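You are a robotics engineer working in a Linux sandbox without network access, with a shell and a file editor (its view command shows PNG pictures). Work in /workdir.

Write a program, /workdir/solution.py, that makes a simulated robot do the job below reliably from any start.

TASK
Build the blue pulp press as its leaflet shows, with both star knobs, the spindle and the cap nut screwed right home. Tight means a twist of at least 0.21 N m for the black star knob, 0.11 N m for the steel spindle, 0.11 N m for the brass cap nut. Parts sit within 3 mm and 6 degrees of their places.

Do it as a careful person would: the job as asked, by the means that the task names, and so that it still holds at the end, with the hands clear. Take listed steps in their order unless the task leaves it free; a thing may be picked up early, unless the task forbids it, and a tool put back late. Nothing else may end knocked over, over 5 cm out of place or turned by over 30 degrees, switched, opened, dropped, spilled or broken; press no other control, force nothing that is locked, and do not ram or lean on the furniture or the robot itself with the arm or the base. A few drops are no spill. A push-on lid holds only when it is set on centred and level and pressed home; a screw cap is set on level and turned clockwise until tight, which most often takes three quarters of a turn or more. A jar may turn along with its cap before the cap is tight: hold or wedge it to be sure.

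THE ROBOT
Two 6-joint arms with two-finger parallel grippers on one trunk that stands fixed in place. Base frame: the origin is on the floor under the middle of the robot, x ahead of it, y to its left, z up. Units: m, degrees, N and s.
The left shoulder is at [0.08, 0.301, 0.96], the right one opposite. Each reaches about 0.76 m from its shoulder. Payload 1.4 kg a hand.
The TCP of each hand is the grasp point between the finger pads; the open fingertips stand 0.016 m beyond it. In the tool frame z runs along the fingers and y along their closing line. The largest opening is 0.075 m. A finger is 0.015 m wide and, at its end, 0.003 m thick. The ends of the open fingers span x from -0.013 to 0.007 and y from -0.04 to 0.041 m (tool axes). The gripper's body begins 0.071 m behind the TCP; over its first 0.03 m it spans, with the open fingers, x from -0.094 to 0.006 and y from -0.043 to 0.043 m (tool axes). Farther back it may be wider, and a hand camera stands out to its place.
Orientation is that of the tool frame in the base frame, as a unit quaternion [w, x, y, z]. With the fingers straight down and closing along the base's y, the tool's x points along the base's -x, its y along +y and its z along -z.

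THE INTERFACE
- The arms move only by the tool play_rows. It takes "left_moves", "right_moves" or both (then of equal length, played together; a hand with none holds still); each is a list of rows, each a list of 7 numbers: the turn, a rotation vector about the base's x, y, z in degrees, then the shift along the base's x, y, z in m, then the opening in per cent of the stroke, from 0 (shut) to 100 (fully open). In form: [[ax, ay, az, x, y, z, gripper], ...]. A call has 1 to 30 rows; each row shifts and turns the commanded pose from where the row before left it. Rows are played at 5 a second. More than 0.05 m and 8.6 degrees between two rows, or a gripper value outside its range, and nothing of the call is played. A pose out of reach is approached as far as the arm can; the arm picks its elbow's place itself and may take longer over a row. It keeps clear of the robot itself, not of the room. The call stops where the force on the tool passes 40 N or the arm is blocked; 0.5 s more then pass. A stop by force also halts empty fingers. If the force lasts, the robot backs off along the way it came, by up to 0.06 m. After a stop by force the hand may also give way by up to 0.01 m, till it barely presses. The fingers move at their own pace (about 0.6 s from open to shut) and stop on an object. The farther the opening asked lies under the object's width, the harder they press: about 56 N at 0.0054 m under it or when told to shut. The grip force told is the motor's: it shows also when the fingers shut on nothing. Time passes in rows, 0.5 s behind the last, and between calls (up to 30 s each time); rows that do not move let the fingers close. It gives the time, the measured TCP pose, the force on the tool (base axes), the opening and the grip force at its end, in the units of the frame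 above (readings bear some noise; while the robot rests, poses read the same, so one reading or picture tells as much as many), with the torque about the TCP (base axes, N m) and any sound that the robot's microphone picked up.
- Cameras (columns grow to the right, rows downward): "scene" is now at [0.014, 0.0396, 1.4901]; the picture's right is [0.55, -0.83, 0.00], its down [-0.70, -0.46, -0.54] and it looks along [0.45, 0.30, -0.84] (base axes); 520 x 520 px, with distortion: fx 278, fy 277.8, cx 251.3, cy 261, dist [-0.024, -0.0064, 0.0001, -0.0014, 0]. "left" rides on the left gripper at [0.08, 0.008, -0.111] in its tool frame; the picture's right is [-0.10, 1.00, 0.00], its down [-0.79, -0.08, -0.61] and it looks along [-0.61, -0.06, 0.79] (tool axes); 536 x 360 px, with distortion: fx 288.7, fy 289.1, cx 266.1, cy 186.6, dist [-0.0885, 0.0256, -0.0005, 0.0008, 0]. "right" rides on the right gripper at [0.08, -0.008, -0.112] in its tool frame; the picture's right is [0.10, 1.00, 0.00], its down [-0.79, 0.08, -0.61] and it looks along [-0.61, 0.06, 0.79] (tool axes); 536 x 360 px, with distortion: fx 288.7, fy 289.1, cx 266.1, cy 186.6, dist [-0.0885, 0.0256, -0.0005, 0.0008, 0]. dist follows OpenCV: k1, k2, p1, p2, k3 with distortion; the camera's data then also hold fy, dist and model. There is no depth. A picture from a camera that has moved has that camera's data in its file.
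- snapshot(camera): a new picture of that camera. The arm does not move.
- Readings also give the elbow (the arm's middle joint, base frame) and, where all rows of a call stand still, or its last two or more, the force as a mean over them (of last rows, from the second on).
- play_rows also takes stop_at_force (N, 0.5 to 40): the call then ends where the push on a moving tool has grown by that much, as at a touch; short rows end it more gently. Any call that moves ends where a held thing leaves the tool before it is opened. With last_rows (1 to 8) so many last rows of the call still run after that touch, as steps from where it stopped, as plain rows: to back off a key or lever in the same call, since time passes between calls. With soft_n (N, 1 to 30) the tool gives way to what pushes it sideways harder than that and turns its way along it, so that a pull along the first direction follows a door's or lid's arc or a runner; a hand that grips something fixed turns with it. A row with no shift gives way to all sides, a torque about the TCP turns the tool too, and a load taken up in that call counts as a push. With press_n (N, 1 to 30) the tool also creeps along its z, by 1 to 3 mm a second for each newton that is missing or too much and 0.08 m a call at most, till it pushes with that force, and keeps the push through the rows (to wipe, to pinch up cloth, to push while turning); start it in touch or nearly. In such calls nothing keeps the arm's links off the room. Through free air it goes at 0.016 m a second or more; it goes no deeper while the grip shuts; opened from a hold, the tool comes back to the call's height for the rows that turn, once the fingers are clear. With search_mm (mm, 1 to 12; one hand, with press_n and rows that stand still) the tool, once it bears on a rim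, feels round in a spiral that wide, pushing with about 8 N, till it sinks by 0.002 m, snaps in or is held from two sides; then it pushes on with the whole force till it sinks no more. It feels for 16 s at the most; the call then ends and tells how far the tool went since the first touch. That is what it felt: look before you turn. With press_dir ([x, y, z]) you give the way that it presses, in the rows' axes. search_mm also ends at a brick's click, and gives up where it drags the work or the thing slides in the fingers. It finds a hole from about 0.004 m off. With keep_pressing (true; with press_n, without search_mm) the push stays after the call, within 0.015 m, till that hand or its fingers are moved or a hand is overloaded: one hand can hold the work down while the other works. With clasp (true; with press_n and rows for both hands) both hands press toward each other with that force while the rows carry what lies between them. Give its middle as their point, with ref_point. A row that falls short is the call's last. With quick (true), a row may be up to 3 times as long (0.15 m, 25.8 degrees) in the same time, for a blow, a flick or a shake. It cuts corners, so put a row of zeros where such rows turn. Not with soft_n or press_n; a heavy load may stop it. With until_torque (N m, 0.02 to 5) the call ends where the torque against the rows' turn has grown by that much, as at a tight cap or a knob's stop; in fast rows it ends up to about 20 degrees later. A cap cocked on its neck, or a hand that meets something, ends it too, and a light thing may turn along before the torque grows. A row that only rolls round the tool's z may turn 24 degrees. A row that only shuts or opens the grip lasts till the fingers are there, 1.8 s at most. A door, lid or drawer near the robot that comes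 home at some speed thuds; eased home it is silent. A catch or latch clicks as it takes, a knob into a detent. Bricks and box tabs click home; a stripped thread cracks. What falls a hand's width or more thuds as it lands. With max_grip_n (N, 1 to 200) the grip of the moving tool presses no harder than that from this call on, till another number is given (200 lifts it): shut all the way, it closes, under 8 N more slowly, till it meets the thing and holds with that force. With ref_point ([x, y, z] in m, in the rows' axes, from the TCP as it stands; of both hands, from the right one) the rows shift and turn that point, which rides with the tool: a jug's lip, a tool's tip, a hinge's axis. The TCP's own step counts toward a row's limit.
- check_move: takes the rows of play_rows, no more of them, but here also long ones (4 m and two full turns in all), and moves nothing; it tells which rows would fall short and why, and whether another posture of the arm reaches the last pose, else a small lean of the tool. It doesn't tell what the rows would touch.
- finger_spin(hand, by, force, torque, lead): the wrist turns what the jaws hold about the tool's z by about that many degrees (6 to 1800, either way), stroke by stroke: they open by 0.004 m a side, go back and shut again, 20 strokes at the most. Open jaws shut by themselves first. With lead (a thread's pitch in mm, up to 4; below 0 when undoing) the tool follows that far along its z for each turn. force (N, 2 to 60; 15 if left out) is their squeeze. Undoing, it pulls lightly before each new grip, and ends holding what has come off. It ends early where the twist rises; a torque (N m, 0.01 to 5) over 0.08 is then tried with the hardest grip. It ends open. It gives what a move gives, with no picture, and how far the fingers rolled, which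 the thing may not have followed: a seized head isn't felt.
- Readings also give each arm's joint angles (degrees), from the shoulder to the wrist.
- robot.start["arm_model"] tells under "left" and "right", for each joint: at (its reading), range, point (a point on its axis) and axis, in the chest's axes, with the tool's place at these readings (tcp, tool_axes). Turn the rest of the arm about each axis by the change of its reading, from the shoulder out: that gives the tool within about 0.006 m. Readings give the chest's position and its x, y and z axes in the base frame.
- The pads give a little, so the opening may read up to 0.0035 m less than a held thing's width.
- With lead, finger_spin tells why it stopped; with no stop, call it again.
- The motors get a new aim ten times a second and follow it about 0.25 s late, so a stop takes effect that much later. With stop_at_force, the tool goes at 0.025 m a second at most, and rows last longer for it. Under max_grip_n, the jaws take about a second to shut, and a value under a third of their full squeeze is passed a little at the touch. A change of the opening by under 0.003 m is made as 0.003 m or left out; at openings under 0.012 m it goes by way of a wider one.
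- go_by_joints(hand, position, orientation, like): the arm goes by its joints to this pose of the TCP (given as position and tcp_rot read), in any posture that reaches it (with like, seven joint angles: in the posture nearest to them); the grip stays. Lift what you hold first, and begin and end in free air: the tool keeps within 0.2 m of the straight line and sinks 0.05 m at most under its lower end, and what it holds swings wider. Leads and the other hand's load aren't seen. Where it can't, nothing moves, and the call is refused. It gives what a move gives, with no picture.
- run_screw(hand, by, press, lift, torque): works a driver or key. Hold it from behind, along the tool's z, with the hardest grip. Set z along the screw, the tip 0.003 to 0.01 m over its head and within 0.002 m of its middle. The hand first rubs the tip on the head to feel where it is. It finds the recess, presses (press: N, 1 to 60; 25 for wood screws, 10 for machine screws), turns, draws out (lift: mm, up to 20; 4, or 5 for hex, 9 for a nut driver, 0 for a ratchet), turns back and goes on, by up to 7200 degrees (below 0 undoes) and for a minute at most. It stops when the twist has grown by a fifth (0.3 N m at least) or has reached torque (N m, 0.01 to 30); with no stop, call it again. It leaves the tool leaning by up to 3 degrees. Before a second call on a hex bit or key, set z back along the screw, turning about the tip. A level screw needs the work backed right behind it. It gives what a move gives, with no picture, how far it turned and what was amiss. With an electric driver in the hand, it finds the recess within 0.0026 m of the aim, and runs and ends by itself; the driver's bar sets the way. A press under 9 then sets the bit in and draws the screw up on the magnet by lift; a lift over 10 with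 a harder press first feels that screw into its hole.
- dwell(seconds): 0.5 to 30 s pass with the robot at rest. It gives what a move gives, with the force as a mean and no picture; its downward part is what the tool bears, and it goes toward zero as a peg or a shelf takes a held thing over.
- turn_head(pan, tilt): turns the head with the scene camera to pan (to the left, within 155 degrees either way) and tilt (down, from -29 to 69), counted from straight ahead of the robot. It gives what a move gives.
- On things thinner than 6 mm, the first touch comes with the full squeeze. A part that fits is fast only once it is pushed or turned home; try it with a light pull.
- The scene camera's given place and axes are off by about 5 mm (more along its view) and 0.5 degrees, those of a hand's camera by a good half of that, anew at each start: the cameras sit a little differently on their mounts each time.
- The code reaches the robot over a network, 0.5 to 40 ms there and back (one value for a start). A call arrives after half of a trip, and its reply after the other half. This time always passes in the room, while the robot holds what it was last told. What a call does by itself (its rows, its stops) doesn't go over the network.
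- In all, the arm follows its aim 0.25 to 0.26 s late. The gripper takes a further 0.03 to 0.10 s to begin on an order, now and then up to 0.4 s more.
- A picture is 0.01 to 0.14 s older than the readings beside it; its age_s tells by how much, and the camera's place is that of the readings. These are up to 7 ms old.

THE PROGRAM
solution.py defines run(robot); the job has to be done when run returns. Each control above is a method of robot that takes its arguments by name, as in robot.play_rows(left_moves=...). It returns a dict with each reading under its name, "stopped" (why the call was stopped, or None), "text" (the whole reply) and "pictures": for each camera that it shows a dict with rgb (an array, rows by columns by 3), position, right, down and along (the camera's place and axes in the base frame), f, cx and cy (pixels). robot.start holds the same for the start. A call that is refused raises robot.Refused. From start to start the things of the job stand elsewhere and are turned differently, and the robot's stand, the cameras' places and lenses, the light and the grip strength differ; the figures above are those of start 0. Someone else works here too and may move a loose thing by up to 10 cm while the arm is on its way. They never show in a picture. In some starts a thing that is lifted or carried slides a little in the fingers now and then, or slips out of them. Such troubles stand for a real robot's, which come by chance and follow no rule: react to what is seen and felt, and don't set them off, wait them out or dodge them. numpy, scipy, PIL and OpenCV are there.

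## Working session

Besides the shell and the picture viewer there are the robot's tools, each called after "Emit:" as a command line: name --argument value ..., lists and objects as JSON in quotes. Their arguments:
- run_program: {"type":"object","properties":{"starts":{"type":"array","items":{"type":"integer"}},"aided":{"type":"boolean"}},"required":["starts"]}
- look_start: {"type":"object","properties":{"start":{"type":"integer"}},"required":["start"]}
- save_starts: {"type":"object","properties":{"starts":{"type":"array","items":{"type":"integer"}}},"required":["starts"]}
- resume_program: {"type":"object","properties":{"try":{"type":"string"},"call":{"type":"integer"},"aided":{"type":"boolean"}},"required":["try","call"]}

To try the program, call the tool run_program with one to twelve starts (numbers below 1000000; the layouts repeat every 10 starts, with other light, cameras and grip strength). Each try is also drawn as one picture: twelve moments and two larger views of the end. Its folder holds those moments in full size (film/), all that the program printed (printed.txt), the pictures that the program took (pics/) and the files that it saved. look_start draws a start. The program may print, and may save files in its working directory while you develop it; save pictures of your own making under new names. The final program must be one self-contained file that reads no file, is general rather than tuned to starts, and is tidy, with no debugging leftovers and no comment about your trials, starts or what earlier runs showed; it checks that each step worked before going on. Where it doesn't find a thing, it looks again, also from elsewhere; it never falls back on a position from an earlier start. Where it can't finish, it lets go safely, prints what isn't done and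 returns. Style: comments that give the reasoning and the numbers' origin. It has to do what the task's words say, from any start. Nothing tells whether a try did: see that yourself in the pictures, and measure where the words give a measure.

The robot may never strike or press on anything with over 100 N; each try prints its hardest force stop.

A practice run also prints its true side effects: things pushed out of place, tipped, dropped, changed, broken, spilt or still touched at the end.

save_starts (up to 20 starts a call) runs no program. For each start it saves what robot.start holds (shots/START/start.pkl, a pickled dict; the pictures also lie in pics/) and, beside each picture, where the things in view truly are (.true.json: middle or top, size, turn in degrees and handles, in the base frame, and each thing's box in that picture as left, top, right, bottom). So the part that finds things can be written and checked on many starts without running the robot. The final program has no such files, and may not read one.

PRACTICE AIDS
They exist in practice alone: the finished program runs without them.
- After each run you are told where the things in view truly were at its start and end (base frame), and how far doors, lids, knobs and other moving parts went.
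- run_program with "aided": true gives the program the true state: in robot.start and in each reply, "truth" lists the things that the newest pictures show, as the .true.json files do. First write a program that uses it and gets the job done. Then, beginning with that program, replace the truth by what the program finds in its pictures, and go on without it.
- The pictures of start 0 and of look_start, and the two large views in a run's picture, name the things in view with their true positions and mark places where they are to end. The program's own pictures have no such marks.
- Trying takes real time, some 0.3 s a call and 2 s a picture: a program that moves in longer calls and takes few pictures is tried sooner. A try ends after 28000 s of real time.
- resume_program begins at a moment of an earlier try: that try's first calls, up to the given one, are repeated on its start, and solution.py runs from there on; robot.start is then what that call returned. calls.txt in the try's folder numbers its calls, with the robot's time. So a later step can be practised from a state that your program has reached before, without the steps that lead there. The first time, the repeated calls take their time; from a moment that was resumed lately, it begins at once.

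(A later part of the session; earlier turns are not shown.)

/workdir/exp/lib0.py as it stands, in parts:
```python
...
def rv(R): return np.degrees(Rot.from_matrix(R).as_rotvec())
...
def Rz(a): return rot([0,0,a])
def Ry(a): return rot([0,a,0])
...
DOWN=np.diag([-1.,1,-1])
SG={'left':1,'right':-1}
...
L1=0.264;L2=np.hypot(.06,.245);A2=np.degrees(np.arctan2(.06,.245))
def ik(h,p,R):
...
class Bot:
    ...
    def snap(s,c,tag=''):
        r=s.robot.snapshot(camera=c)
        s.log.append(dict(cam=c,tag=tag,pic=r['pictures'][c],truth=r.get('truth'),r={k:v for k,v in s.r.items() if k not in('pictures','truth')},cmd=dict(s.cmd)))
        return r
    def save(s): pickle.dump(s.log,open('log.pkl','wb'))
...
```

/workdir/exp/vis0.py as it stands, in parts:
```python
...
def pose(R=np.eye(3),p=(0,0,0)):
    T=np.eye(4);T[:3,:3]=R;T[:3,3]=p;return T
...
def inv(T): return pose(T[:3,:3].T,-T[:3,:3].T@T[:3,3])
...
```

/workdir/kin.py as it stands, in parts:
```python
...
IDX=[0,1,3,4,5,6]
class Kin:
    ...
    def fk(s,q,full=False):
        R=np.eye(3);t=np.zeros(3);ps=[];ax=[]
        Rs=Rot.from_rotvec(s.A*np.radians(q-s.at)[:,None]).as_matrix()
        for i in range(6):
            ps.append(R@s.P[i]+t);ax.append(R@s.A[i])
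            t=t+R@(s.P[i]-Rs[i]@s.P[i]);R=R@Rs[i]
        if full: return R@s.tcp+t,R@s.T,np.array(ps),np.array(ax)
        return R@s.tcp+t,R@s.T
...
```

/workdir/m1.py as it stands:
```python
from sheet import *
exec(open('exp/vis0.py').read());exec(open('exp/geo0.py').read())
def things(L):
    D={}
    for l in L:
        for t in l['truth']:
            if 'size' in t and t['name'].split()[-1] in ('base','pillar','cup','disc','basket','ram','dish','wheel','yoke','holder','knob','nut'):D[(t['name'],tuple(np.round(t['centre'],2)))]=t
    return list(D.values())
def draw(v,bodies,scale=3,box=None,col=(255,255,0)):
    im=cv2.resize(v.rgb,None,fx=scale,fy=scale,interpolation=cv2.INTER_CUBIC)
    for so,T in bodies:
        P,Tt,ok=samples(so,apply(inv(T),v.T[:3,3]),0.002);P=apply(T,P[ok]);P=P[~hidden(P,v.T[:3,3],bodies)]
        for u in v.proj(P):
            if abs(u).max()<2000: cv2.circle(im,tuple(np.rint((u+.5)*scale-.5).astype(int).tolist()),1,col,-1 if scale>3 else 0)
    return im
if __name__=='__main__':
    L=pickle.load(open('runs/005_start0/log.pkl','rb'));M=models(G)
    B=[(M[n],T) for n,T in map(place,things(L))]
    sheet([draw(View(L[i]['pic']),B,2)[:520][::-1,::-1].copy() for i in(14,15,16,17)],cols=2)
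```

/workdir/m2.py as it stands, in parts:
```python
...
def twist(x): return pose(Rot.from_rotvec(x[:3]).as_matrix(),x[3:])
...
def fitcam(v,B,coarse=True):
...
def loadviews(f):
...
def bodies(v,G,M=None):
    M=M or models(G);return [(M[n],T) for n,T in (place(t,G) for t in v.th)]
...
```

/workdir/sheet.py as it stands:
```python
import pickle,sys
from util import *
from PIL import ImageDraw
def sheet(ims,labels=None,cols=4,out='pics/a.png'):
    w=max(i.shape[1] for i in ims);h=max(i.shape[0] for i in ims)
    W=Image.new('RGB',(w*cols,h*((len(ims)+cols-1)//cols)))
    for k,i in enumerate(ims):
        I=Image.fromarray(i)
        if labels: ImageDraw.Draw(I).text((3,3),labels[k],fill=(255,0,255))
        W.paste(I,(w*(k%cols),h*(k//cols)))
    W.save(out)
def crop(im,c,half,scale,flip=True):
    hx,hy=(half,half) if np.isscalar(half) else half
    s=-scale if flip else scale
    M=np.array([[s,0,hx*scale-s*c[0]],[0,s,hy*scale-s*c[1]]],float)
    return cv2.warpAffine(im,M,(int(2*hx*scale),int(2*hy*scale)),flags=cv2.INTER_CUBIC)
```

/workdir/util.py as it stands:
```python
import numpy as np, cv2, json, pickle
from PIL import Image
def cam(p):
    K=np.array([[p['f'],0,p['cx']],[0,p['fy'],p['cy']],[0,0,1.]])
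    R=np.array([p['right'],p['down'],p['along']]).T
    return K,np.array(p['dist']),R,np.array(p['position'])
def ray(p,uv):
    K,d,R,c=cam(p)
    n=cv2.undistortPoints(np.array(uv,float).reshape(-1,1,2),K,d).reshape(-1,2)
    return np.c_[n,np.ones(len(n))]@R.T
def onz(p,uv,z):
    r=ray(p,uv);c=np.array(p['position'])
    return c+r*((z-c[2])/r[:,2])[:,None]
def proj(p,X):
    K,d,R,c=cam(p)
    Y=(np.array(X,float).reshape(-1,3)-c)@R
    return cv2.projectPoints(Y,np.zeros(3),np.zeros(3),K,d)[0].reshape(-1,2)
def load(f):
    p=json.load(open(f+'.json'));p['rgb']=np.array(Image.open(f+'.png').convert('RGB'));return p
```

View /workdir/pics/a.png

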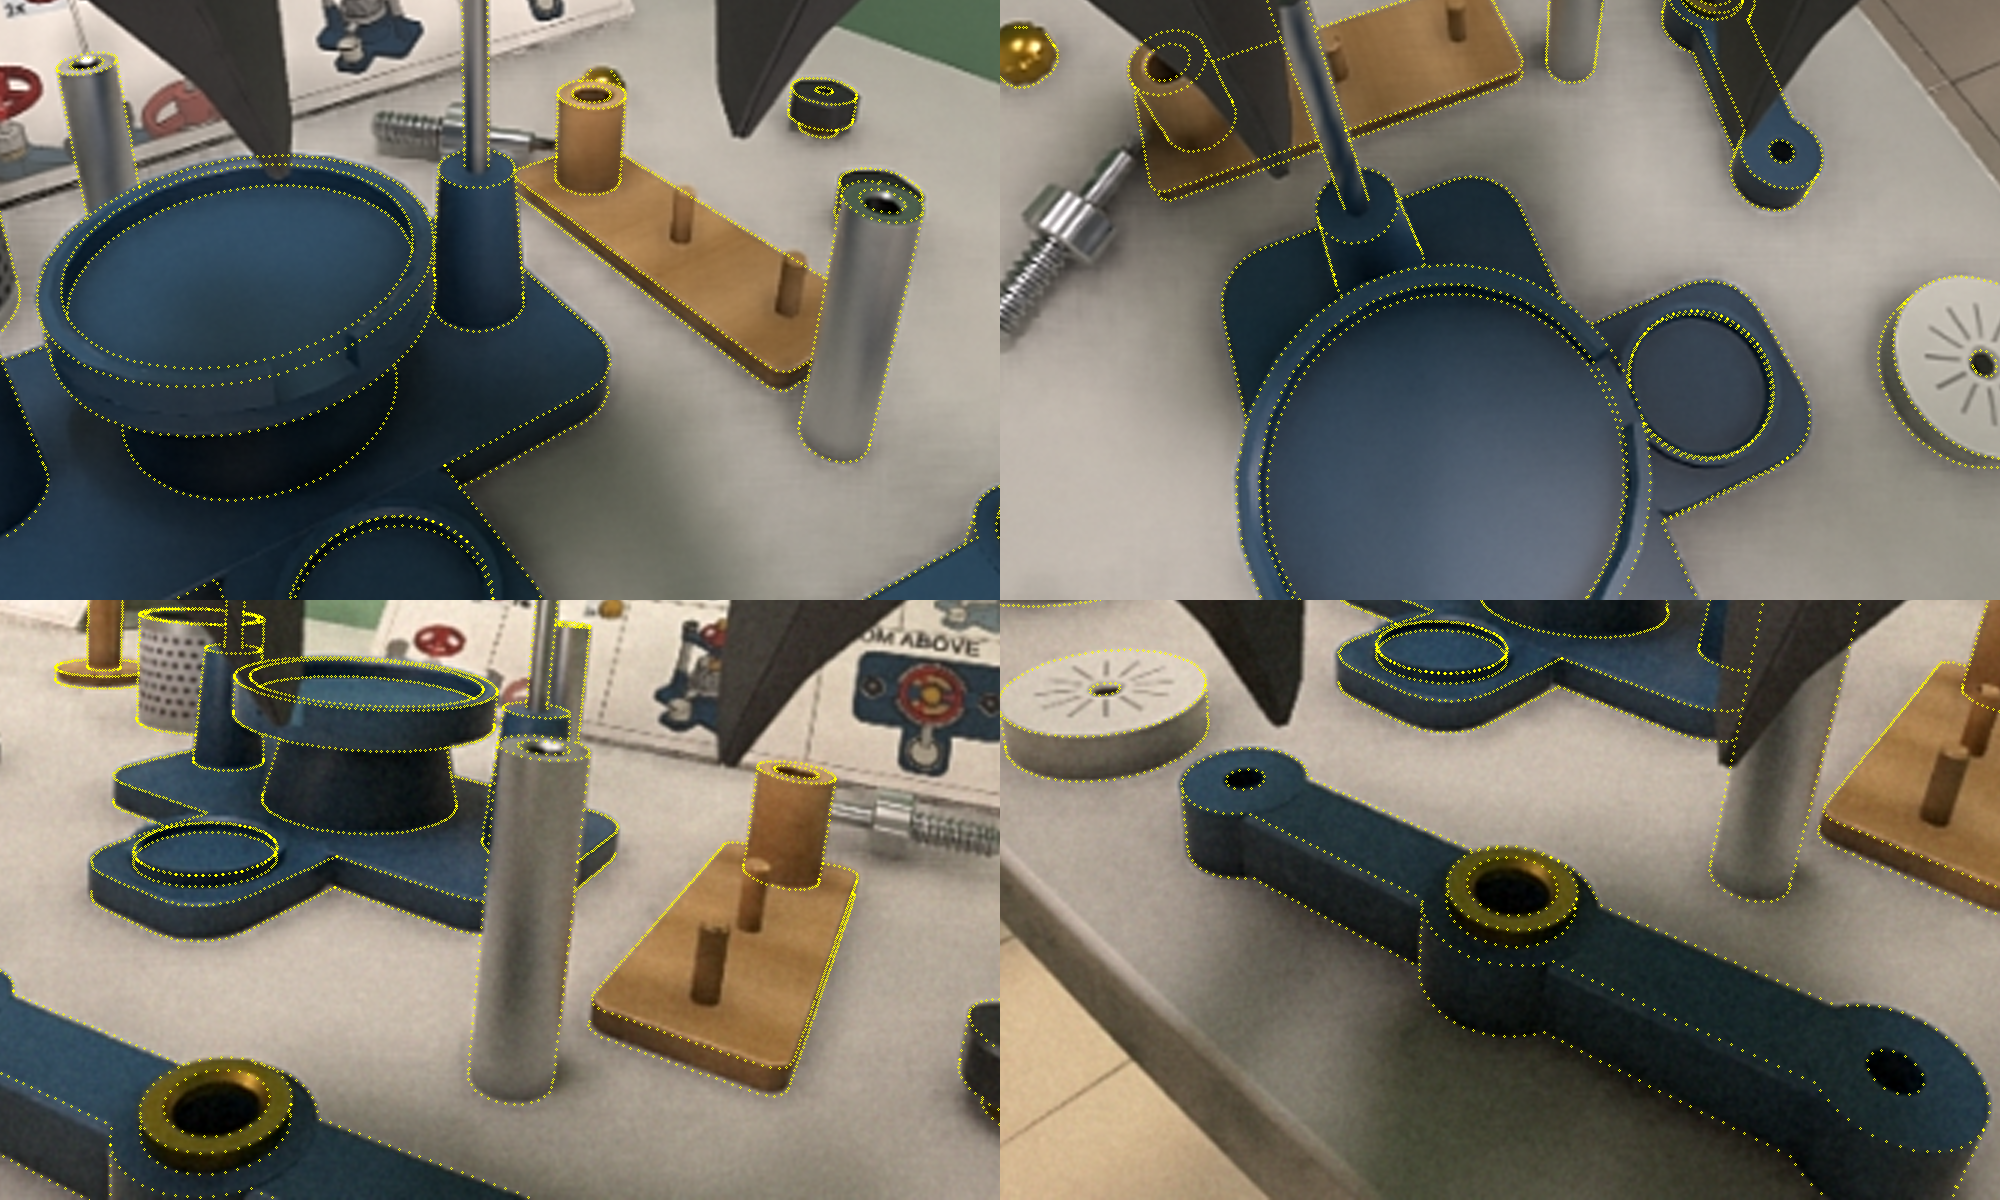

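```bash
cd /workdir
cat > m4.py <<'E'
from m2 import *
from kin import Kin,IDX
from scipy.optimize import least_squares
def fkT(k,q):
    p,R=k.fk(q);return pose(R,p)
def analyse(V,start,h):
    k=Kin(pickle.load(open(f'shots/{start}/start.pkl','rb')),h)
    Q=np.array([np.array(v.l['r'][h+'_joint angles'])[IDX] for v in V])
    def feats(q):
        p,R,ps,ax=k.fk(q,True);g=np.array([0,0,-9.81]);hand=p-0.11*R[:,2]-0.04*R[:,0]
        ms=[(1.4,(ps[1]+ps[2])/2,1),(1.0,(ps[2]+ps[3])/2,2),(0.45,ps[4],3),(0.4,ps[5],4),(0.7,hand,5)]
        return np.array([sum(np.cross(c-ps[j],m*g)@ax[j] for m,c,l in ms if l>=j) for j in range(6)])
    tau=np.array([feats(q) for q in Q])
    def res(x,mode):
        r=[]
        for v,q,t in zip(V,Q,tau):
            dq=x[:6]+(x[12:18]*t if mode>0 else 0)+(x[18:24]*np.tanh(t/0.1) if mode>1 else 0)
            T=fkT(k,q+dq)@inv(fkT(k,q))@v.T0@twist(np.r_[np.radians(x[6:9]),x[9:12]/1000])
            r.append(np.r_[np.degrees(Rot.from_matrix(v.T[:3,:3]@T[:3,:3].T).as_rotvec())*4,(v.T-T)[:3,3]*1000])
        return np.r_[np.ravel(r),x[:6]*.2,x[6:9],x[9:12]*.2,x[12:]*.3]
    for mode in range(3):
        s=least_squares(res,np.zeros(24),args=(mode,),loss='soft_l1');r=s.fun[:6*len(V)].reshape(-1,6)/[4,4,4,1,1,1]
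        print(mode,'off',s.x[:6],'cam',s.x[6:12],'comp',s.x[12:18],'lash',s.x[18:]);print('   rms',r.std(0),'med',np.median(abs(r),0))
    return r,tau
if __name__=='__main__':
    V=loadviews('runs/005_start0/log.pkl')[:20]+loadviews('runs/005_start5/log.pkl')
    G=pickle.load(open('G.pkl','rb'));G.update(plw=98,plb=54,plf=54,plh=11.5,plr=18,tw=31,tf=113,ry=75,rodr=3.9,cro=24.5,crz=15,cri=22.4)
    for v,T in zip(V,pickle.load(open('cams2.pkl','rb'))):v.T=T;v.sc=fitcam(v,bodies(v,G),False)
    r,t=analyse([v for v in V[:20] if v.sc[1]>450],0,'left');print(np.c_[r,t])
    r,t=analyse([v for v in V[20:] if v.sc[1]>600],5,'right')
E
python3 m4.py
```

```text
0 off [ 0.5749 -0.1106  0.6143 -0.6576  1.0592 -0.3873] cam [-0.0243  0.2983  0.0226  2.1522  1.6555 -1.1348] comp [0. 0. 0. 0. 0. 0.] lash [0. 0. 0. 0. 0. 0.]
   rms [0.3809 0.3408 0.2563 0.9846 1.1129 0.8912] med [0.2668 0.1664 0.1861 0.6828 0.3829 0.4714]
1 off [ 0.5463 -0.9203  1.9025 -0.4153  1.0231 -0.3838] cam [-0.058   0.3032  0.0529  1.9534  0.1934  0.3723] comp [-0.      0.0784 -0.3117  0.7306  1.2952 -0.0066] lash [0. 0. 0. 0. 0. 0.]
   rms [0.3461 0.3067 0.2618 0.9518 1.0796 0.7178] med [0.2673 0.1798 0.1791 0.5167 0.4625 0.4254]
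2 off [ 0.5439 -0.6447  1.3266 -0.4487  1.0276 -0.3849] cam [-0.0177  0.3169  0.0627  1.9637  0.1719  0.314 ] comp [ 0.      0.0782 -0.3117  0.7287  0.1951 -0.0064] lash [ 0.     -0.2852  0.5787  0.0092  0.354  -0.0679]
   rms [0.3315 0.3121 0.2662 0.9556 1.0759 0.7292] med [0.2694 0.1828 0.1789 0.537  0.4466 0.4451]
[[-0.0649 -0.4982 -0.0606  0.2131 -1.242  -1.8171  0.      7.2148  4.2825  0.1708  0.0009  0.0002]
 [-0.4027 -0.1549  0.282   1.1691 -0.8313 -0.4451  0.      3.3729  4.6186  0.9297 -0.0589 -0.0003]
 [-0.3671 -0.199   0.1717  0.537   0.4543 -0.1586  0.      6.3014  4.5817  0.1821  0.0035 -0.    ]
 [-0.7149  0.9967  0.2658 -2.1961 -2.2885  1.6975  0.      2.9349  4.6     0.887  -0.0416 -0.    ]
 [-0.1902 -0.1256 -0.3978  0.2701 -0.2677  0.4726  0.      5.8893  4.0835  0.1833  0.017  -0.0001]
 [ 0.189  -0.2184  0.1455  1.0742  0.3137  0.6332  0.      7.0994  4.626   0.1703 -0.0006  0.    ]
 [ 0.2433 -0.1828  0.3681  1.2606 -0.2745  0.2655  0.      2.915   4.9812  0.9594  0.001  -0.0001]
 [ 0.3474 -0.1028 -0.1977  0.9144  0.4466  0.3817  0.      6.5529  4.6039  0.1781  0.0148 -0.    ]
 [ 0.1278 -0.2806 -0.1559 -0.0289 -2.5245 -0.3592  0.     11.836   5.2499  0.1799 -0.0008  0.0003]
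 [-0.3498  0.4502 -0.4115  0.5951 -0.2821 -0.0073  0.     10.9972  5.1305  0.1833  0.0189 -0.0001]
 [-0.4532 -0.0362 -0.1789  0.0857 -0.0593 -0.0346  0.      9.8014  5.0112  0.1857  0.0005  0.0002]
 [-0.4505 -0.2415  0.0024 -0.3444  0.1954 -0.7981  0.      5.4356  5.2021  0.9551 -0.031  -0.0021]
 [-0.3405 -0.2043 -0.5763 -1.3499 -1.9512 -0.0717  0.      8.6387  4.8715  0.2005  0.0162 -0.0004]
 [ 0.1471 -0.1002  0.1751  0.0186  0.8718  0.5374  0.      8.3194  5.2498  0.1915  0.0052 -0.0001]
 [ 0.2694 -0.1298  0.1452  0.4184  0.8327 -0.5765  0.      4.4137  5.5138  0.9528 -0.0332 -0.0021]
 [ 0.535   0.0214 -0.2783 -0.5271  0.1353 -0.2909  0.      8.1162  5.2666  0.1947  0.0177 -0.0003]
 [ 0.1082  0.1323  0.2893 -1.5387  0.0577  0.8285  0.      8.4194  5.1457  0.1528 -0.0277 -0.    ]
 [ 0.2067 -0.2563 -0.1228 -0.0751  0.1834  0.4438  0.      8.8399  5.0989  0.1826  0.0033  0.    ]
 [-0.0326  0.068   0.1737  1.5012  1.7636 -0.7025  0.      9.2041  5.8628  0.7961 -0.0121 -0.0018]]
0 off [ 0.4935  0.3255 -0.8207  1.082   1.0557 -0.3272] cam [-0.0886 -0.0797 -0.0471  0.3084 -0.6845 -3.5574] comp [0. 0. 0. 0. 0. 0.] lash [0. 0. 0. 0. 0. 0.]
   rms [0.1169 0.1401 0.1608 0.7872 0.8641 0.5557] med [0.0956 0.1175 0.1068 0.7243 0.6288 0.4528]
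1 off [ 0.4811  0.4827 -0.7388  1.0514  1.1915 -0.3122] cam [-0.226   0.0308  0.0089  0.4927 -0.8289 -3.25  ] comp [ 0.     -0.0141 -0.0352  0.2246 -0.3392  0.0148] lash [0. 0. 0. 0. 0. 0.]
   rms [0.0959 0.1396 0.1611 0.7368 0.8788 0.4521] med [0.0858 0.075  0.1101 0.5268 0.5713 0.2917]
2 off [ 0.4828  0.3557 -0.5251  1.1723  1.0896 -0.3123] cam [-0.3234 -0.0314 -0.0342  0.4121 -0.822  -3.063 ] comp [-0.     -0.0145 -0.0374  0.2236 -0.093   0.0136] lash [ 0.      0.1579 -0.2326 -0.0157 -0.9918  0.14  ]
   rms [0.0892 0.1397 0.1615 0.7388 0.8718 0.4551] med [0.0798 0.0765 0.1152 0.5524 0.5701 0.2791]
```

```bash
cd /workdir
cat >> exp/lib0.py <<'E'
def fk(h,q,full=False):
    s=SG[h];a=np.radians(q);Z=Rz(-s*q[0]);e,n,u=Z.T
    S=np.array([0.06,0.3*s,0.96]);d=lambda t:e*np.sin(t)+u*np.cos(t)
    p2=S+0.02*e;p3=p2+L1*d(a[1]);p4=p3+L2*d(a[1]+a[2]-np.radians(A2));pit=a[1]+a[2]+a[3];W=p4+0.074*d(pit)
    x0=d(pit+np.pi/2);z=d(pit)*np.sin(a[4])-s*n*np.cos(a[4])
    x=x0*np.cos(a[5])-s*np.cross(z,x0)*np.sin(a[5]);R=np.c_[x,np.cross(z,x),z]
    p=W+0.044*x+0.1663*z
    if not full:return p,R
    ax=np.array([-s*u,n,n,n,-s*x0,-s*z]);ps=np.array([S,p2,p3,p4,W,W])
    return p,R,np.r_[np.cross(ax,p-ps).T,ax.T]
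def jgo(b,h,q,g=None,wait=0,step=6,**kw):
    p0,R0=b.cmd[h];q0=ik(h,p0,R0)[0]
    if g is not None:b.g[h]=g
    n=int(np.abs((q-q0)*[2,2,2,1.5,1,1]).max()/step)+1;rows=[]
    for i in range(1,n+1):
        p,R=fk(h,q0+(q-q0)*i/n);rows.append([*rv(R@R0.T),*(p-p0),b.g[h]]);p0,R0=p,R
    rows+=[[0]*6+[b.g[h]]]*wait
    for i in range(0,len(rows),30):b.r=b.robot.play_rows(**{h+'_moves':rows[i:i+30]},**kw)
    b.cmd[h]=(p0,R0)
    if 'reach' in b.r['text'] or b.r['stopped']:print(b.r['stopped'],[l for l in b.r['text'].split('\n') if 'reach' in l])
    return b.r
E
python3 -c "
exec(open('exp/lib0.py').read())
from kin import Kin
st=pickle.load(open('shots/4/start.pkl','rb'))
for h in SG:
  q=np.array([20,30,70,50,60,40.]);k=Kin(st,h);a=k.fk(q,True);b=fk(h,q,True);print(a[0]-b[0],rv(a[1]@b[1].T),abs(a[3]-b[2][3:].T).max())
"
cat exp/lib0.py > solution.py; cat >> solution.py <<'E'
def run(robot):
    b=Bot(robot);rng=np.random.default_rng(0);D=[]
    for h in SG:
      s=SG[h]
      for r,z,t in[(0.25,0.97,0),(0.42,0.99,20),(0.53,1.0,33)]:
        q0=ik(h,[0.06+r,0.3*s,z],Ry(-t)@DOWN)[0];jgo(b,h,q0)
        q=q0.copy()
        for i in range(24):
            d=rng.choice([-1,1],6)*np.array([1,1,1.2,2,2,4])*(rng.uniform(1.3,1.6,6) if i%3==0 else 0)
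            if i%3==0:dd=d;q=q0+d
            else:q=q+np.sign(dd)*(0.2 if i%3==1 else 0.4)
            rr=jgo(b,h,q,wait=3 if i%2 else 0)
            D.append((h,r,q.copy(),b.pose(h),b.q(h),np.r_[rr[h+'_ft_force'],rr[h+'_moment']]))
      jgo(b,h,ik(h,[0.4,0.3*s,1.05],Ry(-50)@DOWN)[0])
      for g in[100,75,50,25,0,100]:
        jgo(b,h,ik(h,*b.cmd[h])[0],g=g,wait=4);b.snap(h,str(g));print(g,b.r[h+'_grip_width'],b.r[h+'_gripper_force'],b.r['t'])
      jgo(b,h,ik(h,[0.28,0.33*s,0.97],DOWN)[0])
    pickle.dump(D,open('fric.pkl','wb'));b.save();print(b.r.keys())
E
```

```text
[ 0.0001  0.0001 -0.0001] [ 0.0039 -0.0064  0.0031] 0.00011588834953574212
[-0.  0.  0.] [-0.0017 -0.0013 -0.0025] 4.7459603682520335e-05
```

Emit:
run_program --starts '[4]'

```text
start 4: the program ran to its end; ended at 209 s after 178 calls; force stops 0; side effects: none; picture: runs/007_start4/film.png
truly, at the start (base frame, m): white drip cup middle [0.674, 0.211, 0.756], turned 176.0 degrees; steel juice dish middle [0.354, 0.253, 0.751], turned -7.0 degrees; white drain disc middle [0.393, 0.135, 0.747], turned -108.0 degrees; steel press basket middle [0.499, 0.167, 0.77], turned -115.0 degrees; wooden ram middle [0.623, 0.124, 0.77], turned -59.0 degrees; steel pillar middle [0.375, -0.267, 0.78], turned -172.0 degrees; steel pillar middle [0.54, -0.283, 0.78], turned 89.0 degrees; blue yoke middle [0.353, -0.122, 0.751], turned -93.0 degrees; red hand wheel middle [0.378, -0.354, 0.752], turned 112.0 degrees; black star knob middle [0.467, -0.241, 0.75], turned -179.0 degrees; steel spindle middle [0.628, -0.234, 0.755], turned 86.0 degrees; brass cap nut middle [0.634, -0.331, 0.75], turned -14.0 degrees; green bottle middle [0.346, 0.424, 0.78], turned -110.0 degrees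; orange bottle middle [0.382, 0.36, 0.78], turned -103.0 degrees; purple bottle middle [0.418, 0.424, 0.78], turned -96.0 degrees; brown carton right bottom flap middle [0.368, 0.55, 0.744], turned to -0.0 degrees (shut 90.0, open 0.0)
truly, at the end (base frame, m): white drip cup middle [0.674, 0.211, 0.756], turned 176.0 degrees; steel juice dish middle [0.354, 0.253, 0.751], turned -7.0 degrees; white drain disc middle [0.393, 0.135, 0.747], turned -108.0 degrees; steel press basket middle [0.499, 0.167, 0.77], turned -115.0 degrees; wooden ram middle [0.623, 0.124, 0.77], turned -59.0 degrees; steel pillar middle [0.375, -0.267, 0.78], turned -172.0 degrees; steel pillar middle [0.54, -0.283, 0.78], turned 89.0 degrees; blue yoke middle [0.353, -0.122, 0.751], turned -93.0 degrees; red hand wheel middle [0.378, -0.354, 0.752], turned 112.0 degrees; black star knob middle [0.467, -0.241, 0.75], turned -179.0 degrees; black star knob middle [0.573, -0.385, 0.75], turned -144.0 degrees; steel spindle middle [0.628, -0.234, 0.755], turned 86.0 degrees; brass cap nut middle [0.634, -0.331, 0.75], turned -14.0 degrees; orange bottle middle [0.382, 0.36, 0.78], turned -103.0 degrees; green bottle middle [0.346, 0.424, 0.78], turned -110.0 degrees; purple bottle middle [0.418, 0.424, 0.78], turned -96.0 degrees
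truly, parts that move: brown carton right bottom flap turns from 90 (shut) to 0 (open) degrees: -0 at the start, -0 to -0 on the way, -0 at the end
100 0.075 0.0 94.3
75 0.056 0.0 96.0
50 0.038 0.1 97.8
25 0.019 0.1 99.5
0 0.0 39.3 101.2
100 0.075 0.0 103.2
100 0.075 0.1 197.5
75 0.056 0.2 199.2
50 0.038 0.1 200.9
25 0.019 0.0 202.7
0 0.0 39.3 204.4
100 0.075 0.1 206.3
dict_keys(['stopped', 'text', 't', 'left_position', 'left_tcp_rot', 'left_ft_force', 'left_moment', 'left_grip_width', 'left_gripper_force', 'left_joint angles', 'left_elbow', 'right_position', 'right_tcp_rot', 'right_ft_force', 'right_moment', 'right_grip_width', 'right_gripper_force', 'right_joint angles', 'right_elbow', "right joints allow a turn about the tool's z of", 'chest position', 'chest axes', 'head pan, tilt', 'pictures'])
```

```bash
cd /workdir; python3 -c "
exec(open('exp/lib0.py').read())
np.set_printoptions(precision=2)
D=pickle.load(open('runs/007_start4/fric.pkl','rb'))
E=[];TT=[]
for h in SG:
  for r in(0.25,0.42,0.53):
    d=[x for x in D if x[0]==h and x[1]==r]
    qc=np.array([x[2] for x in d]);qm=np.array([ik(h,*x[3])[0] for x in d]);qr=np.array([x[4] for x in d])
    tau=np.array([fk(h,q,True)[2].T@x[5] for x,q in zip(d,qm)])
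    e=qc-qm;mv=np.diff(qm,axis=0,prepend=qm[:1]);sg=np.sign(np.diff(qc,axis=0,prepend=qc[:1]))
    P=[e[(sg[:,j]>0)&(mv[:,j]>0.12),j] for j in range(6)];N=[e[(sg[:,j]<0)&(mv[:,j]<-0.12),j] for j in range(6)]
    m=lambda X,f=np.mean:np.array([f(x) if len(x) else np.nan for x in X])
    print(h,r,'db',(m(P)-m(N))/2,'bias',(m(P)+m(N))/2,'sd',(m(P,np.std)+m(N,np.std))/2,'ik-read',(qm-qr).std(0))
    k=[np.polyfit(np.radians(e[:,j]),-tau[:,j],1) for j in range(6)]
    print('    kp',np.array(k)[:,0],'t0',np.array(k)[:,1],'res',np.array([(np.polyval(k[j],np.radians(e[:,j]))+tau[:,j]).std() for j in range(6)]))
    if h=='right' and r==0.53:print(np.c_[e,mv][:15])
"
```

```text
left 0.25 db [0.31 0.77 0.83 0.69 0.84 1.07] bias [ 0.   -0.13  0.05 -0.07  0.15 -0.17] sd [0.2  0.31 0.38 0.16 0.35 0.34] ik-read [0.04 0.06 0.04 0.05 0.05 0.07]
    kp [30.18  3.28 42.49 19.23  1.04  1.31] t0 [ 0.02  0.04 -0.02  0.15 -0.05  0.02] res [0.16 0.35 0.45 0.46 0.16 0.03]
left 0.42 db [0.25 1.05 0.52 0.67 0.76 1.  ] bias [ 0.06 -0.26  0.2  -0.31  0.09 -0.15] sd [0.14 0.58 0.49 0.3  0.29 0.29] ik-read [0.04 0.06 0.09 0.09 0.06 0.05]
    kp [27.8   1.77 76.79 -4.38  3.86  2.37] t0 [-0.07  0.02 -0.09 -0.05 -0.02  0.01] res [0.27 0.64 0.58 0.78 0.12 0.04]
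left 0.53 db [0.2  1.11 0.36 0.7  0.74 1.  ] bias [ 0.11  0.24 -0.23 -0.06 -0.17  0.07] sd [0.17 0.59 0.38 0.32 0.33 0.31] ik-read [0.04 0.09 0.15 0.1  0.06 0.04]
    kp [25.04 15.61 29.87 14.65  3.97  3.06] t0 [-0.08  0.05  0.08 -0.04  0.02 -0.02] res [0.25 0.6  0.82 0.75 0.1  0.04]
right 0.25 db [0.31  nan  nan 0.69 0.89 0.87] bias [-0.03   nan   nan  0.01 -0.04  0.1 ] sd [0.16  nan  nan 0.16 0.32 0.29] ik-read [0.04 0.04 0.06 0.06 0.06 0.05]
    kp [23.07 23.97 48.02  4.14 -3.35  1.79] t0 [-0.01 -0.15 -0.22 -0.1   0.   -0.01] res [0.15 0.28 0.26 0.29 0.08 0.05]
right 0.42 db [0.26 0.66 0.62 0.72 0.85 0.78] bias [-0.02 -0.12 -0.05 -0.4  -0.09 -0.  ] sd [0.17 0.69 0.49 0.3  0.19 0.44] ik-read [0.04 0.05 0.1  0.08 0.05 0.07]
    kp [18.38  4.83 54.22 23.78  0.25  3.46] t0 [ 0.03 -0.26 -0.28 -0.17  0.   -0.01] res [0.16 0.6  0.66 0.64 0.07 0.04]
right 0.53 db [0.25 0.63 0.91 1.05 0.81 0.84] bias [-0.02 -0.05 -0.22 -0.4  -0.12  0.08] sd [0.16 1.1  0.5  0.44 0.35 0.33] ik-read [0.03 0.07 0.14 0.11 0.06 0.05]
    kp [ 23.82  -8.16  65.73 -18.85   1.89   2.18] t0 [-0.03  0.02  0.19  0.19  0.01 -0.  ] res [0.18 1.06 0.8  1.25 0.07 0.04]
[[  0.13   0.2   -2.64   1.92   1.28   1.6    0.     0.     0.     0.     0.     0.  ]
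 [  0.28   0.01  -1.56   1.05   0.97   0.58   0.05  -0.    -1.28   1.06   0.51   1.21]
 [  0.36  -0.4   -1.6    1.06   0.94   0.67   0.32   0.    -0.36   0.39   0.43   0.31]
 [ -0.17   0.32   0.67   0.34   0.08  -0.59  -0.23  -0.13   1.91   0.31  -0.06 -10.54]
 [ -0.07   0.25   0.61   0.7    0.11  -0.84   0.11  -0.13   0.26  -0.16   0.17   0.05]
 [  0.15  -0.24   1.2    0.52   0.56  -0.86   0.18   0.08  -0.19   0.58  -0.04  -0.38]
 [ -0.25   0.38   0.19  -0.09  -1.65   0.18  -2.91   0.13   0.43   0.07  -3.95   0.09]
 [ -0.4    0.36  -0.21   0.27  -0.93  -0.1   -0.04  -0.17   0.6   -0.15  -0.92   0.08]
 [ -0.59  -0.07   0.27   0.58  -0.92  -0.52  -0.21   0.02  -0.09   0.09  -0.41   0.01]
 [ -0.02   1.05  -1.31  -0.46  -0.58   0.1    2.78   2.27  -2.58   0.41   0.05   0.04]
 [  0.16   1.23  -1.44  -0.31  -0.65  -0.03   0.02   0.03  -0.07   0.05  -0.13  -0.06]
 [  0.51   1.28  -1.17  -0.    -0.67  -0.34   0.05   0.34  -0.67   0.09  -0.38  -0.09]
 [ -0.13   1.     0.82  -1.44   0.05   1.97  -2.8   -0.39   2.05  -4.88   0.23   9.25]
 [ -0.19   1.18   0.21  -0.4   -0.04   0.82  -0.14   0.02   0.81  -1.24  -0.11   1.35]
 [ -0.57   1.39   0.56  -0.77  -0.51   0.55  -0.02   0.19   0.05  -0.02   0.07   0.67]]
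```

```bash
cd /workdir; cat exp/lib0.py > solution.py; cat >> solution.py <<'E'
def run(robot):
    b=Bot(robot);D=[]
    for h,r,z,t in[('left',0.25,0.95,10),('right',0.53,0.98,33)]:
        s=SG[h]
        q0=ik(h,[0.06+r,0.3*s,z],Ry(-t)@DOWN)[0];jgo(b,h,q0,wait=4)
        q=q0.copy()
        for d in [1]*12+[-1]*24+[1]*24+[0]*4:
            q=q+d*np.array([0.1,0.2,-0.2,0.15,0.15,0.15])
            rr=jgo(b,h,q,wait=2)
            D.append((h,r,q.copy(),b.pose(h),b.q(h),np.r_[rr[h+'_ft_force'],rr[h+'_moment']]))
    pickle.dump(D,open('fric.pkl','wb'))
E
cat > plot.py <<'E'
import numpy as np,cv2
def plot(series,out='pics/a.png',cols=6,w=260,h=240):
    W=np.full((h*((len(series)+cols-1)//cols),w*cols,3),255,np.uint8)
    for k,(lab,curves) in enumerate(series):
        A=np.concatenate([np.c_[x,y] for x,y in curves]);lo,hi=A.min(0),A.max(0);im=W[h*(k//cols):h*(k//cols+1),w*(k%cols):w*(k%cols+1)]
        for (x,y),c in zip(curves,[(200,0,0),(0,0,220),(0,150,0),(0,150,200),(150,0,150)]*5):
            P=((np.c_[x,y]-lo)/(hi-lo+1e-9)*[w-20,-(h-45)]+[10,h-10]).astype(np.int32);cv2.polylines(im,[P],False,c,1,cv2.LINE_AA)
            for p in P:cv2.circle(im,tuple(p.tolist()),1,c,-1)
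        cv2.putText(im,f'{lab} x {lo[0]:.3g}..{hi[0]:.3g}',(3,12),0,0.4,(0,0,0));cv2.putText(im,f'y {lo[1]:.3g}..{hi[1]:.3g}',(3,26),0,0.4,(0,0,0))
    cv2.imwrite(out,W)
E
```

```text
(no output)
```

Emit:
run_program --starts '[4]' --aided true

```text
start 4: the program ran to its end; ended at 151 s after 130 calls; force stops 0; side effects: none; picture: runs/008_start4/film.png
truly, at the start (base frame, m): white drip cup middle [0.674, 0.211, 0.756], turned 176.0 degrees; steel juice dish middle [0.354, 0.253, 0.751], turned -7.0 degrees; white drain disc middle [0.393, 0.135, 0.747], turned -108.0 degrees; steel press basket middle [0.499, 0.167, 0.77], turned -115.0 degrees; wooden ram middle [0.623, 0.124, 0.77], turned -59.0 degrees; steel pillar middle [0.375, -0.267, 0.78], turned -172.0 degrees; steel pillar middle [0.54, -0.283, 0.78], turned 89.0 degrees; blue yoke middle [0.353, -0.122, 0.751], turned -93.0 degrees; red hand wheel middle [0.378, -0.354, 0.752], turned 112.0 degrees; black star knob middle [0.467, -0.241, 0.75], turned -179.0 degrees; steel spindle middle [0.628, -0.234, 0.755], turned 86.0 degrees; brass cap nut middle [0.634, -0.331, 0.75], turned -14.0 degrees; green bottle middle [0.346, 0.424, 0.78], turned -110.0 degrees; orange bottle middle [0.382, 0.36, 0.78], turned -103.0 degrees; purple bottle middle [0.418, 0.424, 0.78], turned -96.0 degrees; brown carton right bottom flap middle [0.368, 0.55, 0.744], turned to -0.0 degrees (shut 90.0, open 0.0)
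truly, at the end (base frame, m): white drip cup middle [0.674, 0.211, 0.756], turned 176.0 degrees; steel juice dish middle [0.354, 0.253, 0.751], turned -7.0 degrees; white drain disc middle [0.393, 0.135, 0.747], turned -108.0 degrees; steel press basket middle [0.499, 0.167, 0.77], turned -115.0 degrees; wooden ram middle [0.623, 0.124, 0.77], turned -59.0 degrees; steel pillar middle [0.375, -0.267, 0.78], turned -172.0 degrees; steel pillar middle [0.54, -0.283, 0.78], turned 89.0 degrees; blue yoke middle [0.353, -0.122, 0.751], turned -93.0 degrees; red hand wheel middle [0.378, -0.354, 0.752], turned 112.0 degrees; black star knob middle [0.467, -0.241, 0.75], turned -179.0 degrees; black star knob middle [0.573, -0.385, 0.75], turned -144.0 degrees; steel spindle middle [0.628, -0.234, 0.755], turned 86.0 degrees; brass cap nut middle [0.634, -0.331, 0.75], turned -14.0 degrees; orange bottle middle [0.382, 0.36, 0.78], turned -103.0 degrees; green bottle middle [0.346, 0.424, 0.78], turned -110.0 degrees; yellow bottle middle [0.454, 0.36, 0.78], turned -89.0 degrees
truly, parts that move: brown carton right bottom flap turns from 90 (shut) to 0 (open) degrees: -0 at the start, -0 to -0 on the way, -0 at the end
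```

```bash
cd /workdir; python3 -c "
exec(open('exp/lib0.py').read())
from plot import plot
D=pickle.load(open('runs/008_start4/fric.pkl','rb'));S=[]
for h in SG:
    d=[x for x in D if x[0]==h]
    qc=np.array([x[2] for x in d]);qm=np.array([ik(h,*x[3])[0] for x in d])
    tau=np.array([fk(h,q,True)[2].T@x[5] for x,q in zip(d,qm)])
    S+=[(h[0]+str(j+1)+' lag',[(qc[:,j]-qc[0,j],qc[:,j]-qm[:,j])]) for j in range(6)]
    S+=[('tau',[(qc[:,j]-qm[:,j],-tau[:,j])]) for j in range(6)]
plot(S,h=190)
"
```

```text
(no output)
```

View /workdir/pics/a.png

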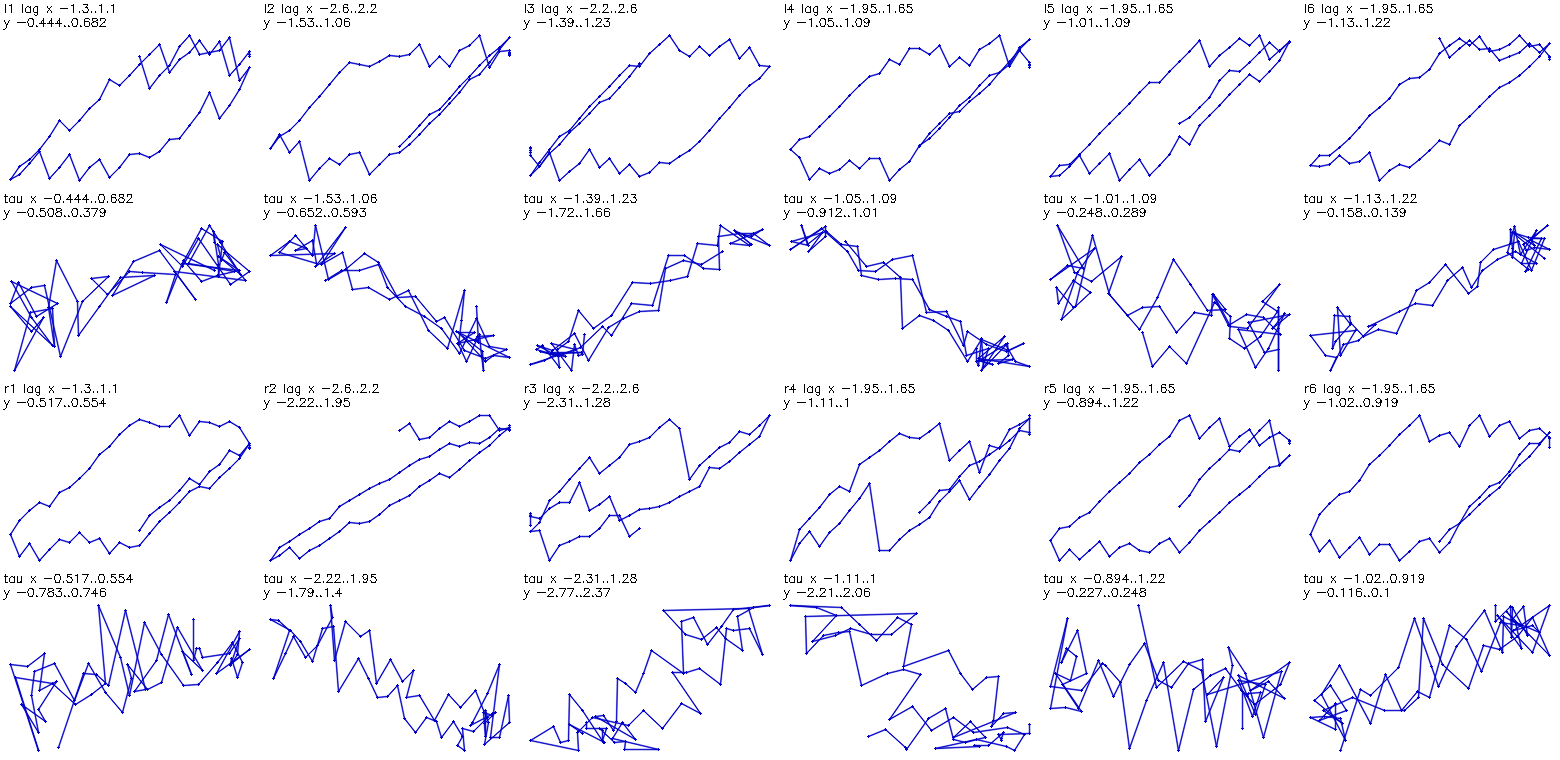

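```bash
cd /workdir; python3 -c "
exec(open('exp/lib0.py').read())
np.set_printoptions(precision=2)
D=pickle.load(open('runs/008_start4/fric.pkl','rb'));S=[]
for h in SG:
    d=[x for x in D if x[0]==h]
    qc=np.array([x[2] for x in d]);qm=np.array([x[4] for x in d]);p=np.array([x[3][0] for x in d]);pc=np.array([fk(h,q)[0] for q in qc])
    print(qm[0]);print(np.c_[np.diff(qm,axis=0),np.diff(p,axis=0)*1000,np.diff(pc,axis=0)*1000][[*range(26,36),*range(51,62)]])
"; head -8 runs/008_start4/calls.txt
```

```text
[ -0.4  -3.  113.6  60.3  90.3  -1. ]
[[ 0.   -0.2   0.3   0.   -0.1   0.   -0.8   0.2  -0.7  -0.28  0.11 -0.07]
 [ 0.    0.    0.    0.    0.    0.   -0.1   0.    0.   -0.28  0.11 -0.07]
 [-0.3  -0.4   0.5  -0.4  -0.4  -0.6  -0.5   0.2  -0.3  -0.28  0.11 -0.08]
 [ 0.    0.    0.    0.   -0.1   0.   -0.1   0.   -0.1  -0.27  0.11 -0.08]
 [-0.1  -0.1   0.1  -0.2   0.   -0.1   0.    0.1  -0.4  -0.27  0.11 -0.08]
 [-0.3  -0.7   0.4  -0.1  -0.4  -0.3  -1.5   0.4   1.2  -0.27  0.11 -0.08]
 [ 0.    0.    0.1   0.    0.    0.    0.    0.    0.   -0.27  0.11 -0.08]
 [ 0.   -0.5   0.5  -0.5   0.   -0.2  -0.4   0.1  -0.2  -0.27  0.11 -0.08]
 [ 0.    0.    0.2  -0.3   0.    0.    0.1   0.   -1.2  -0.27  0.11 -0.08]
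 [ 0.    0.    0.1   0.    0.   -0.1  -0.1   0.    0.    0.27 -0.11  0.08]
 [ 0.    0.   -0.1   0.    0.1   0.    0.1   0.    0.1   0.28 -0.12  0.07]
 [ 0.    0.3  -0.5   0.3   0.    0.4   1.3  -0.4   0.8   0.28 -0.12  0.07]
 [ 0.    0.    0.    0.    0.    0.1   0.1  -0.1   0.1   0.28 -0.12  0.06]
 [ 0.3   0.1  -0.1   0.1   0.4   0.2   0.   -0.2  -0.2   0.29 -0.12  0.06]
 [ 0.    0.    0.    0.    0.    0.    0.1   0.    0.1   0.29 -0.12  0.06]
 [ 0.3   0.8  -0.6   0.5   0.4   0.3   0.6  -0.4  -0.1   0.29 -0.13  0.06]
 [ 0.    0.    0.    0.    0.    0.    0.1  -0.1   0.1   0.29 -0.13  0.06]
 [ 0.    0.1  -0.4   0.3   0.    0.4   0.5  -0.2   1.    0.29 -0.13  0.06]
 [ 0.    0.1   0.    0.    0.    0.1   0.1  -0.1   0.1   0.    0.    0.  ]
 [ 0.1   0.    0.    0.    0.    0.    0.1   0.    0.1   0.    0.    0.  ]
 [ 0.    0.   -0.1   0.    0.    0.    0.1  -0.1   0.1   0.    0.    0.  ]]
[ 0.4 38.  56.4 53.2 90.1  0.9]
[[-0.1  -0.1   1.1  -0.9  -0.3  -0.4  -0.5  -0.2  -4.8  -0.13 -0.6   0.83]
 [-0.2   0.    0.    0.1  -0.1  -0.1   0.2  -1.5   0.1  -0.14 -0.6   0.83]
 [ 0.    0.    0.    0.    0.    0.    0.   -0.2   0.1  -0.14 -0.6   0.83]
 [-0.1  -0.1   0.    0.   -0.3  -0.3   0.   -0.3   0.1  -0.14 -0.6   0.83]
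 [ 0.    0.    0.    0.    0.   -0.1  -0.2  -0.2   0.1  -0.15 -0.6   0.83]
 [-0.1   0.    0.    0.   -0.1   0.    0.   -0.2   0.2  -0.15 -0.6   0.83]
 [-0.2  -0.5   0.4  -0.5  -0.3  -0.5   0.4  -1.5   3.3  -0.15 -0.6   0.83]
 [ 0.   -0.1   0.    0.   -0.1   0.    0.    0.    0.1  -0.16 -0.6   0.83]
 [-0.2   0.    0.    0.   -0.3  -0.3  -0.2  -1.5   0.7  -0.16 -0.6   0.83]
 [-0.1  -0.1   0.2  -0.2   0.   -0.1   0.    0.   -0.2   0.16  0.6  -0.83]
 [ 0.1   0.    0.    0.    0.    0.    0.    0.1   0.    0.11  0.61 -0.83]
 [ 0.2   0.   -0.1   0.    0.5   0.4   0.1   1.    0.    0.11  0.61 -0.83]
 [ 0.    0.2  -0.7   0.5   0.    0.    0.6   0.    1.7   0.1   0.61 -0.83]
 [ 0.1   0.3  -0.1   0.1   0.1   0.    0.    0.9  -2.1   0.1   0.61 -0.83]
 [ 0.1   0.2  -0.1   0.2   0.4   0.4   0.    0.4  -1.2   0.1   0.61 -0.83]
 [ 0.1   0.    0.    0.    0.    0.    0.    0.5   0.1   0.09  0.61 -0.83]
 [ 0.1   0.    0.   -0.1   0.    0.1  -0.2   1.2   0.2   0.09  0.61 -0.83]
 [ 0.3   0.1  -0.1   0.1   0.4   0.4   0.2   1.5  -0.8   0.09  0.61 -0.83]
 [ 0.    0.    0.    0.    0.    0.    0.    0.1   0.    0.    0.    0.  ]
 [ 0.    0.    0.    0.    0.    0.    0.1   0.1   0.    0.    0.    0.  ]
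 [ 0.    0.    0.    0.    0.    0.    0.1   0.1   0.1   0.    0.    0.  ]]
1 3.1 s play_rows
2 4.3 s play_rows
3 5.4 s play_rows
4 6.5 s play_rows
5 7.6 s play_rows
6 8.7 s play_rows
7 9.8 s play_rows
8 11.0 s play_rows
```

```bash
cd /workdir
for d in runs/005_start0 runs/005_start5 runs/008_start4; do stat -c '%y %n' $d/solution.py $d/pics/000_left.png $d/calls.txt; done; ls -l --time-style=full-iso runs/005_start*/pics/0[19]*png | awk '{print $7,$9}' | sed -n '1p;4p;7p;9p'
python3 -c "
from sheet import *
L=pickle.load(open('runs/007_start4/log.pkl','rb'))
ims=[]
for i in (0,3,6,9):
    im=(255*(L[i]['pic']['rgb']/255.)**0.6).astype(np.uint8)
    im=cv2.resize(im[120:,40:500],None,fx=2,fy=2,interpolation=cv2.INTER_CUBIC)
    for u in range(50,500,50):cv2.putText(im,str(u),((u-40)*2,12),0,.4,(255,0,0));cv2.line(im,((u-40)*2,0),((u-40)*2,480),(255,0,0),1) if u%100==0 else 0
    for v in range(150,360,50):cv2.putText(im,str(v),(0,(v-120)*2),0,.4,(255,0,0));cv2.line(im,(0,(v-120)*2),(920,(v-120)*2),(255,0,0),1)
    ims.append(im)
sheet(ims,cols=2)"
```

```text
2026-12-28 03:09:25.146080320 +0000 runs/005_start0/solution.py
1970-01-01 00:00:00.000000000 +0000 runs/005_start0/pics/000_left.png
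1970-01-01 00:00:00.000000000 +0000 runs/005_start0/calls.txt
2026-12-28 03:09:25.208902224 +0000 runs/005_start5/solution.py
1970-01-01 00:00:00.000000000 +0000 runs/005_start5/pics/000_left.png
1970-01-01 00:00:00.000000000 +0000 runs/005_start5/calls.txt
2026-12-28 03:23:45.662513788 +0000 runs/008_start4/solution.py
1970-01-01 00:00:00.000000000 +0000 runs/008_start4/pics/000_left.png
1970-01-01 00:00:00.000000000 +0000 runs/008_start4/calls.txt
00:00:00.000000000 runs/005_start0/pics/011_left.png
00:00:00.000000000 runs/005_start0/pics/098_left.png
00:00:00.000000000 runs/005_start5/pics/094_right.png
```

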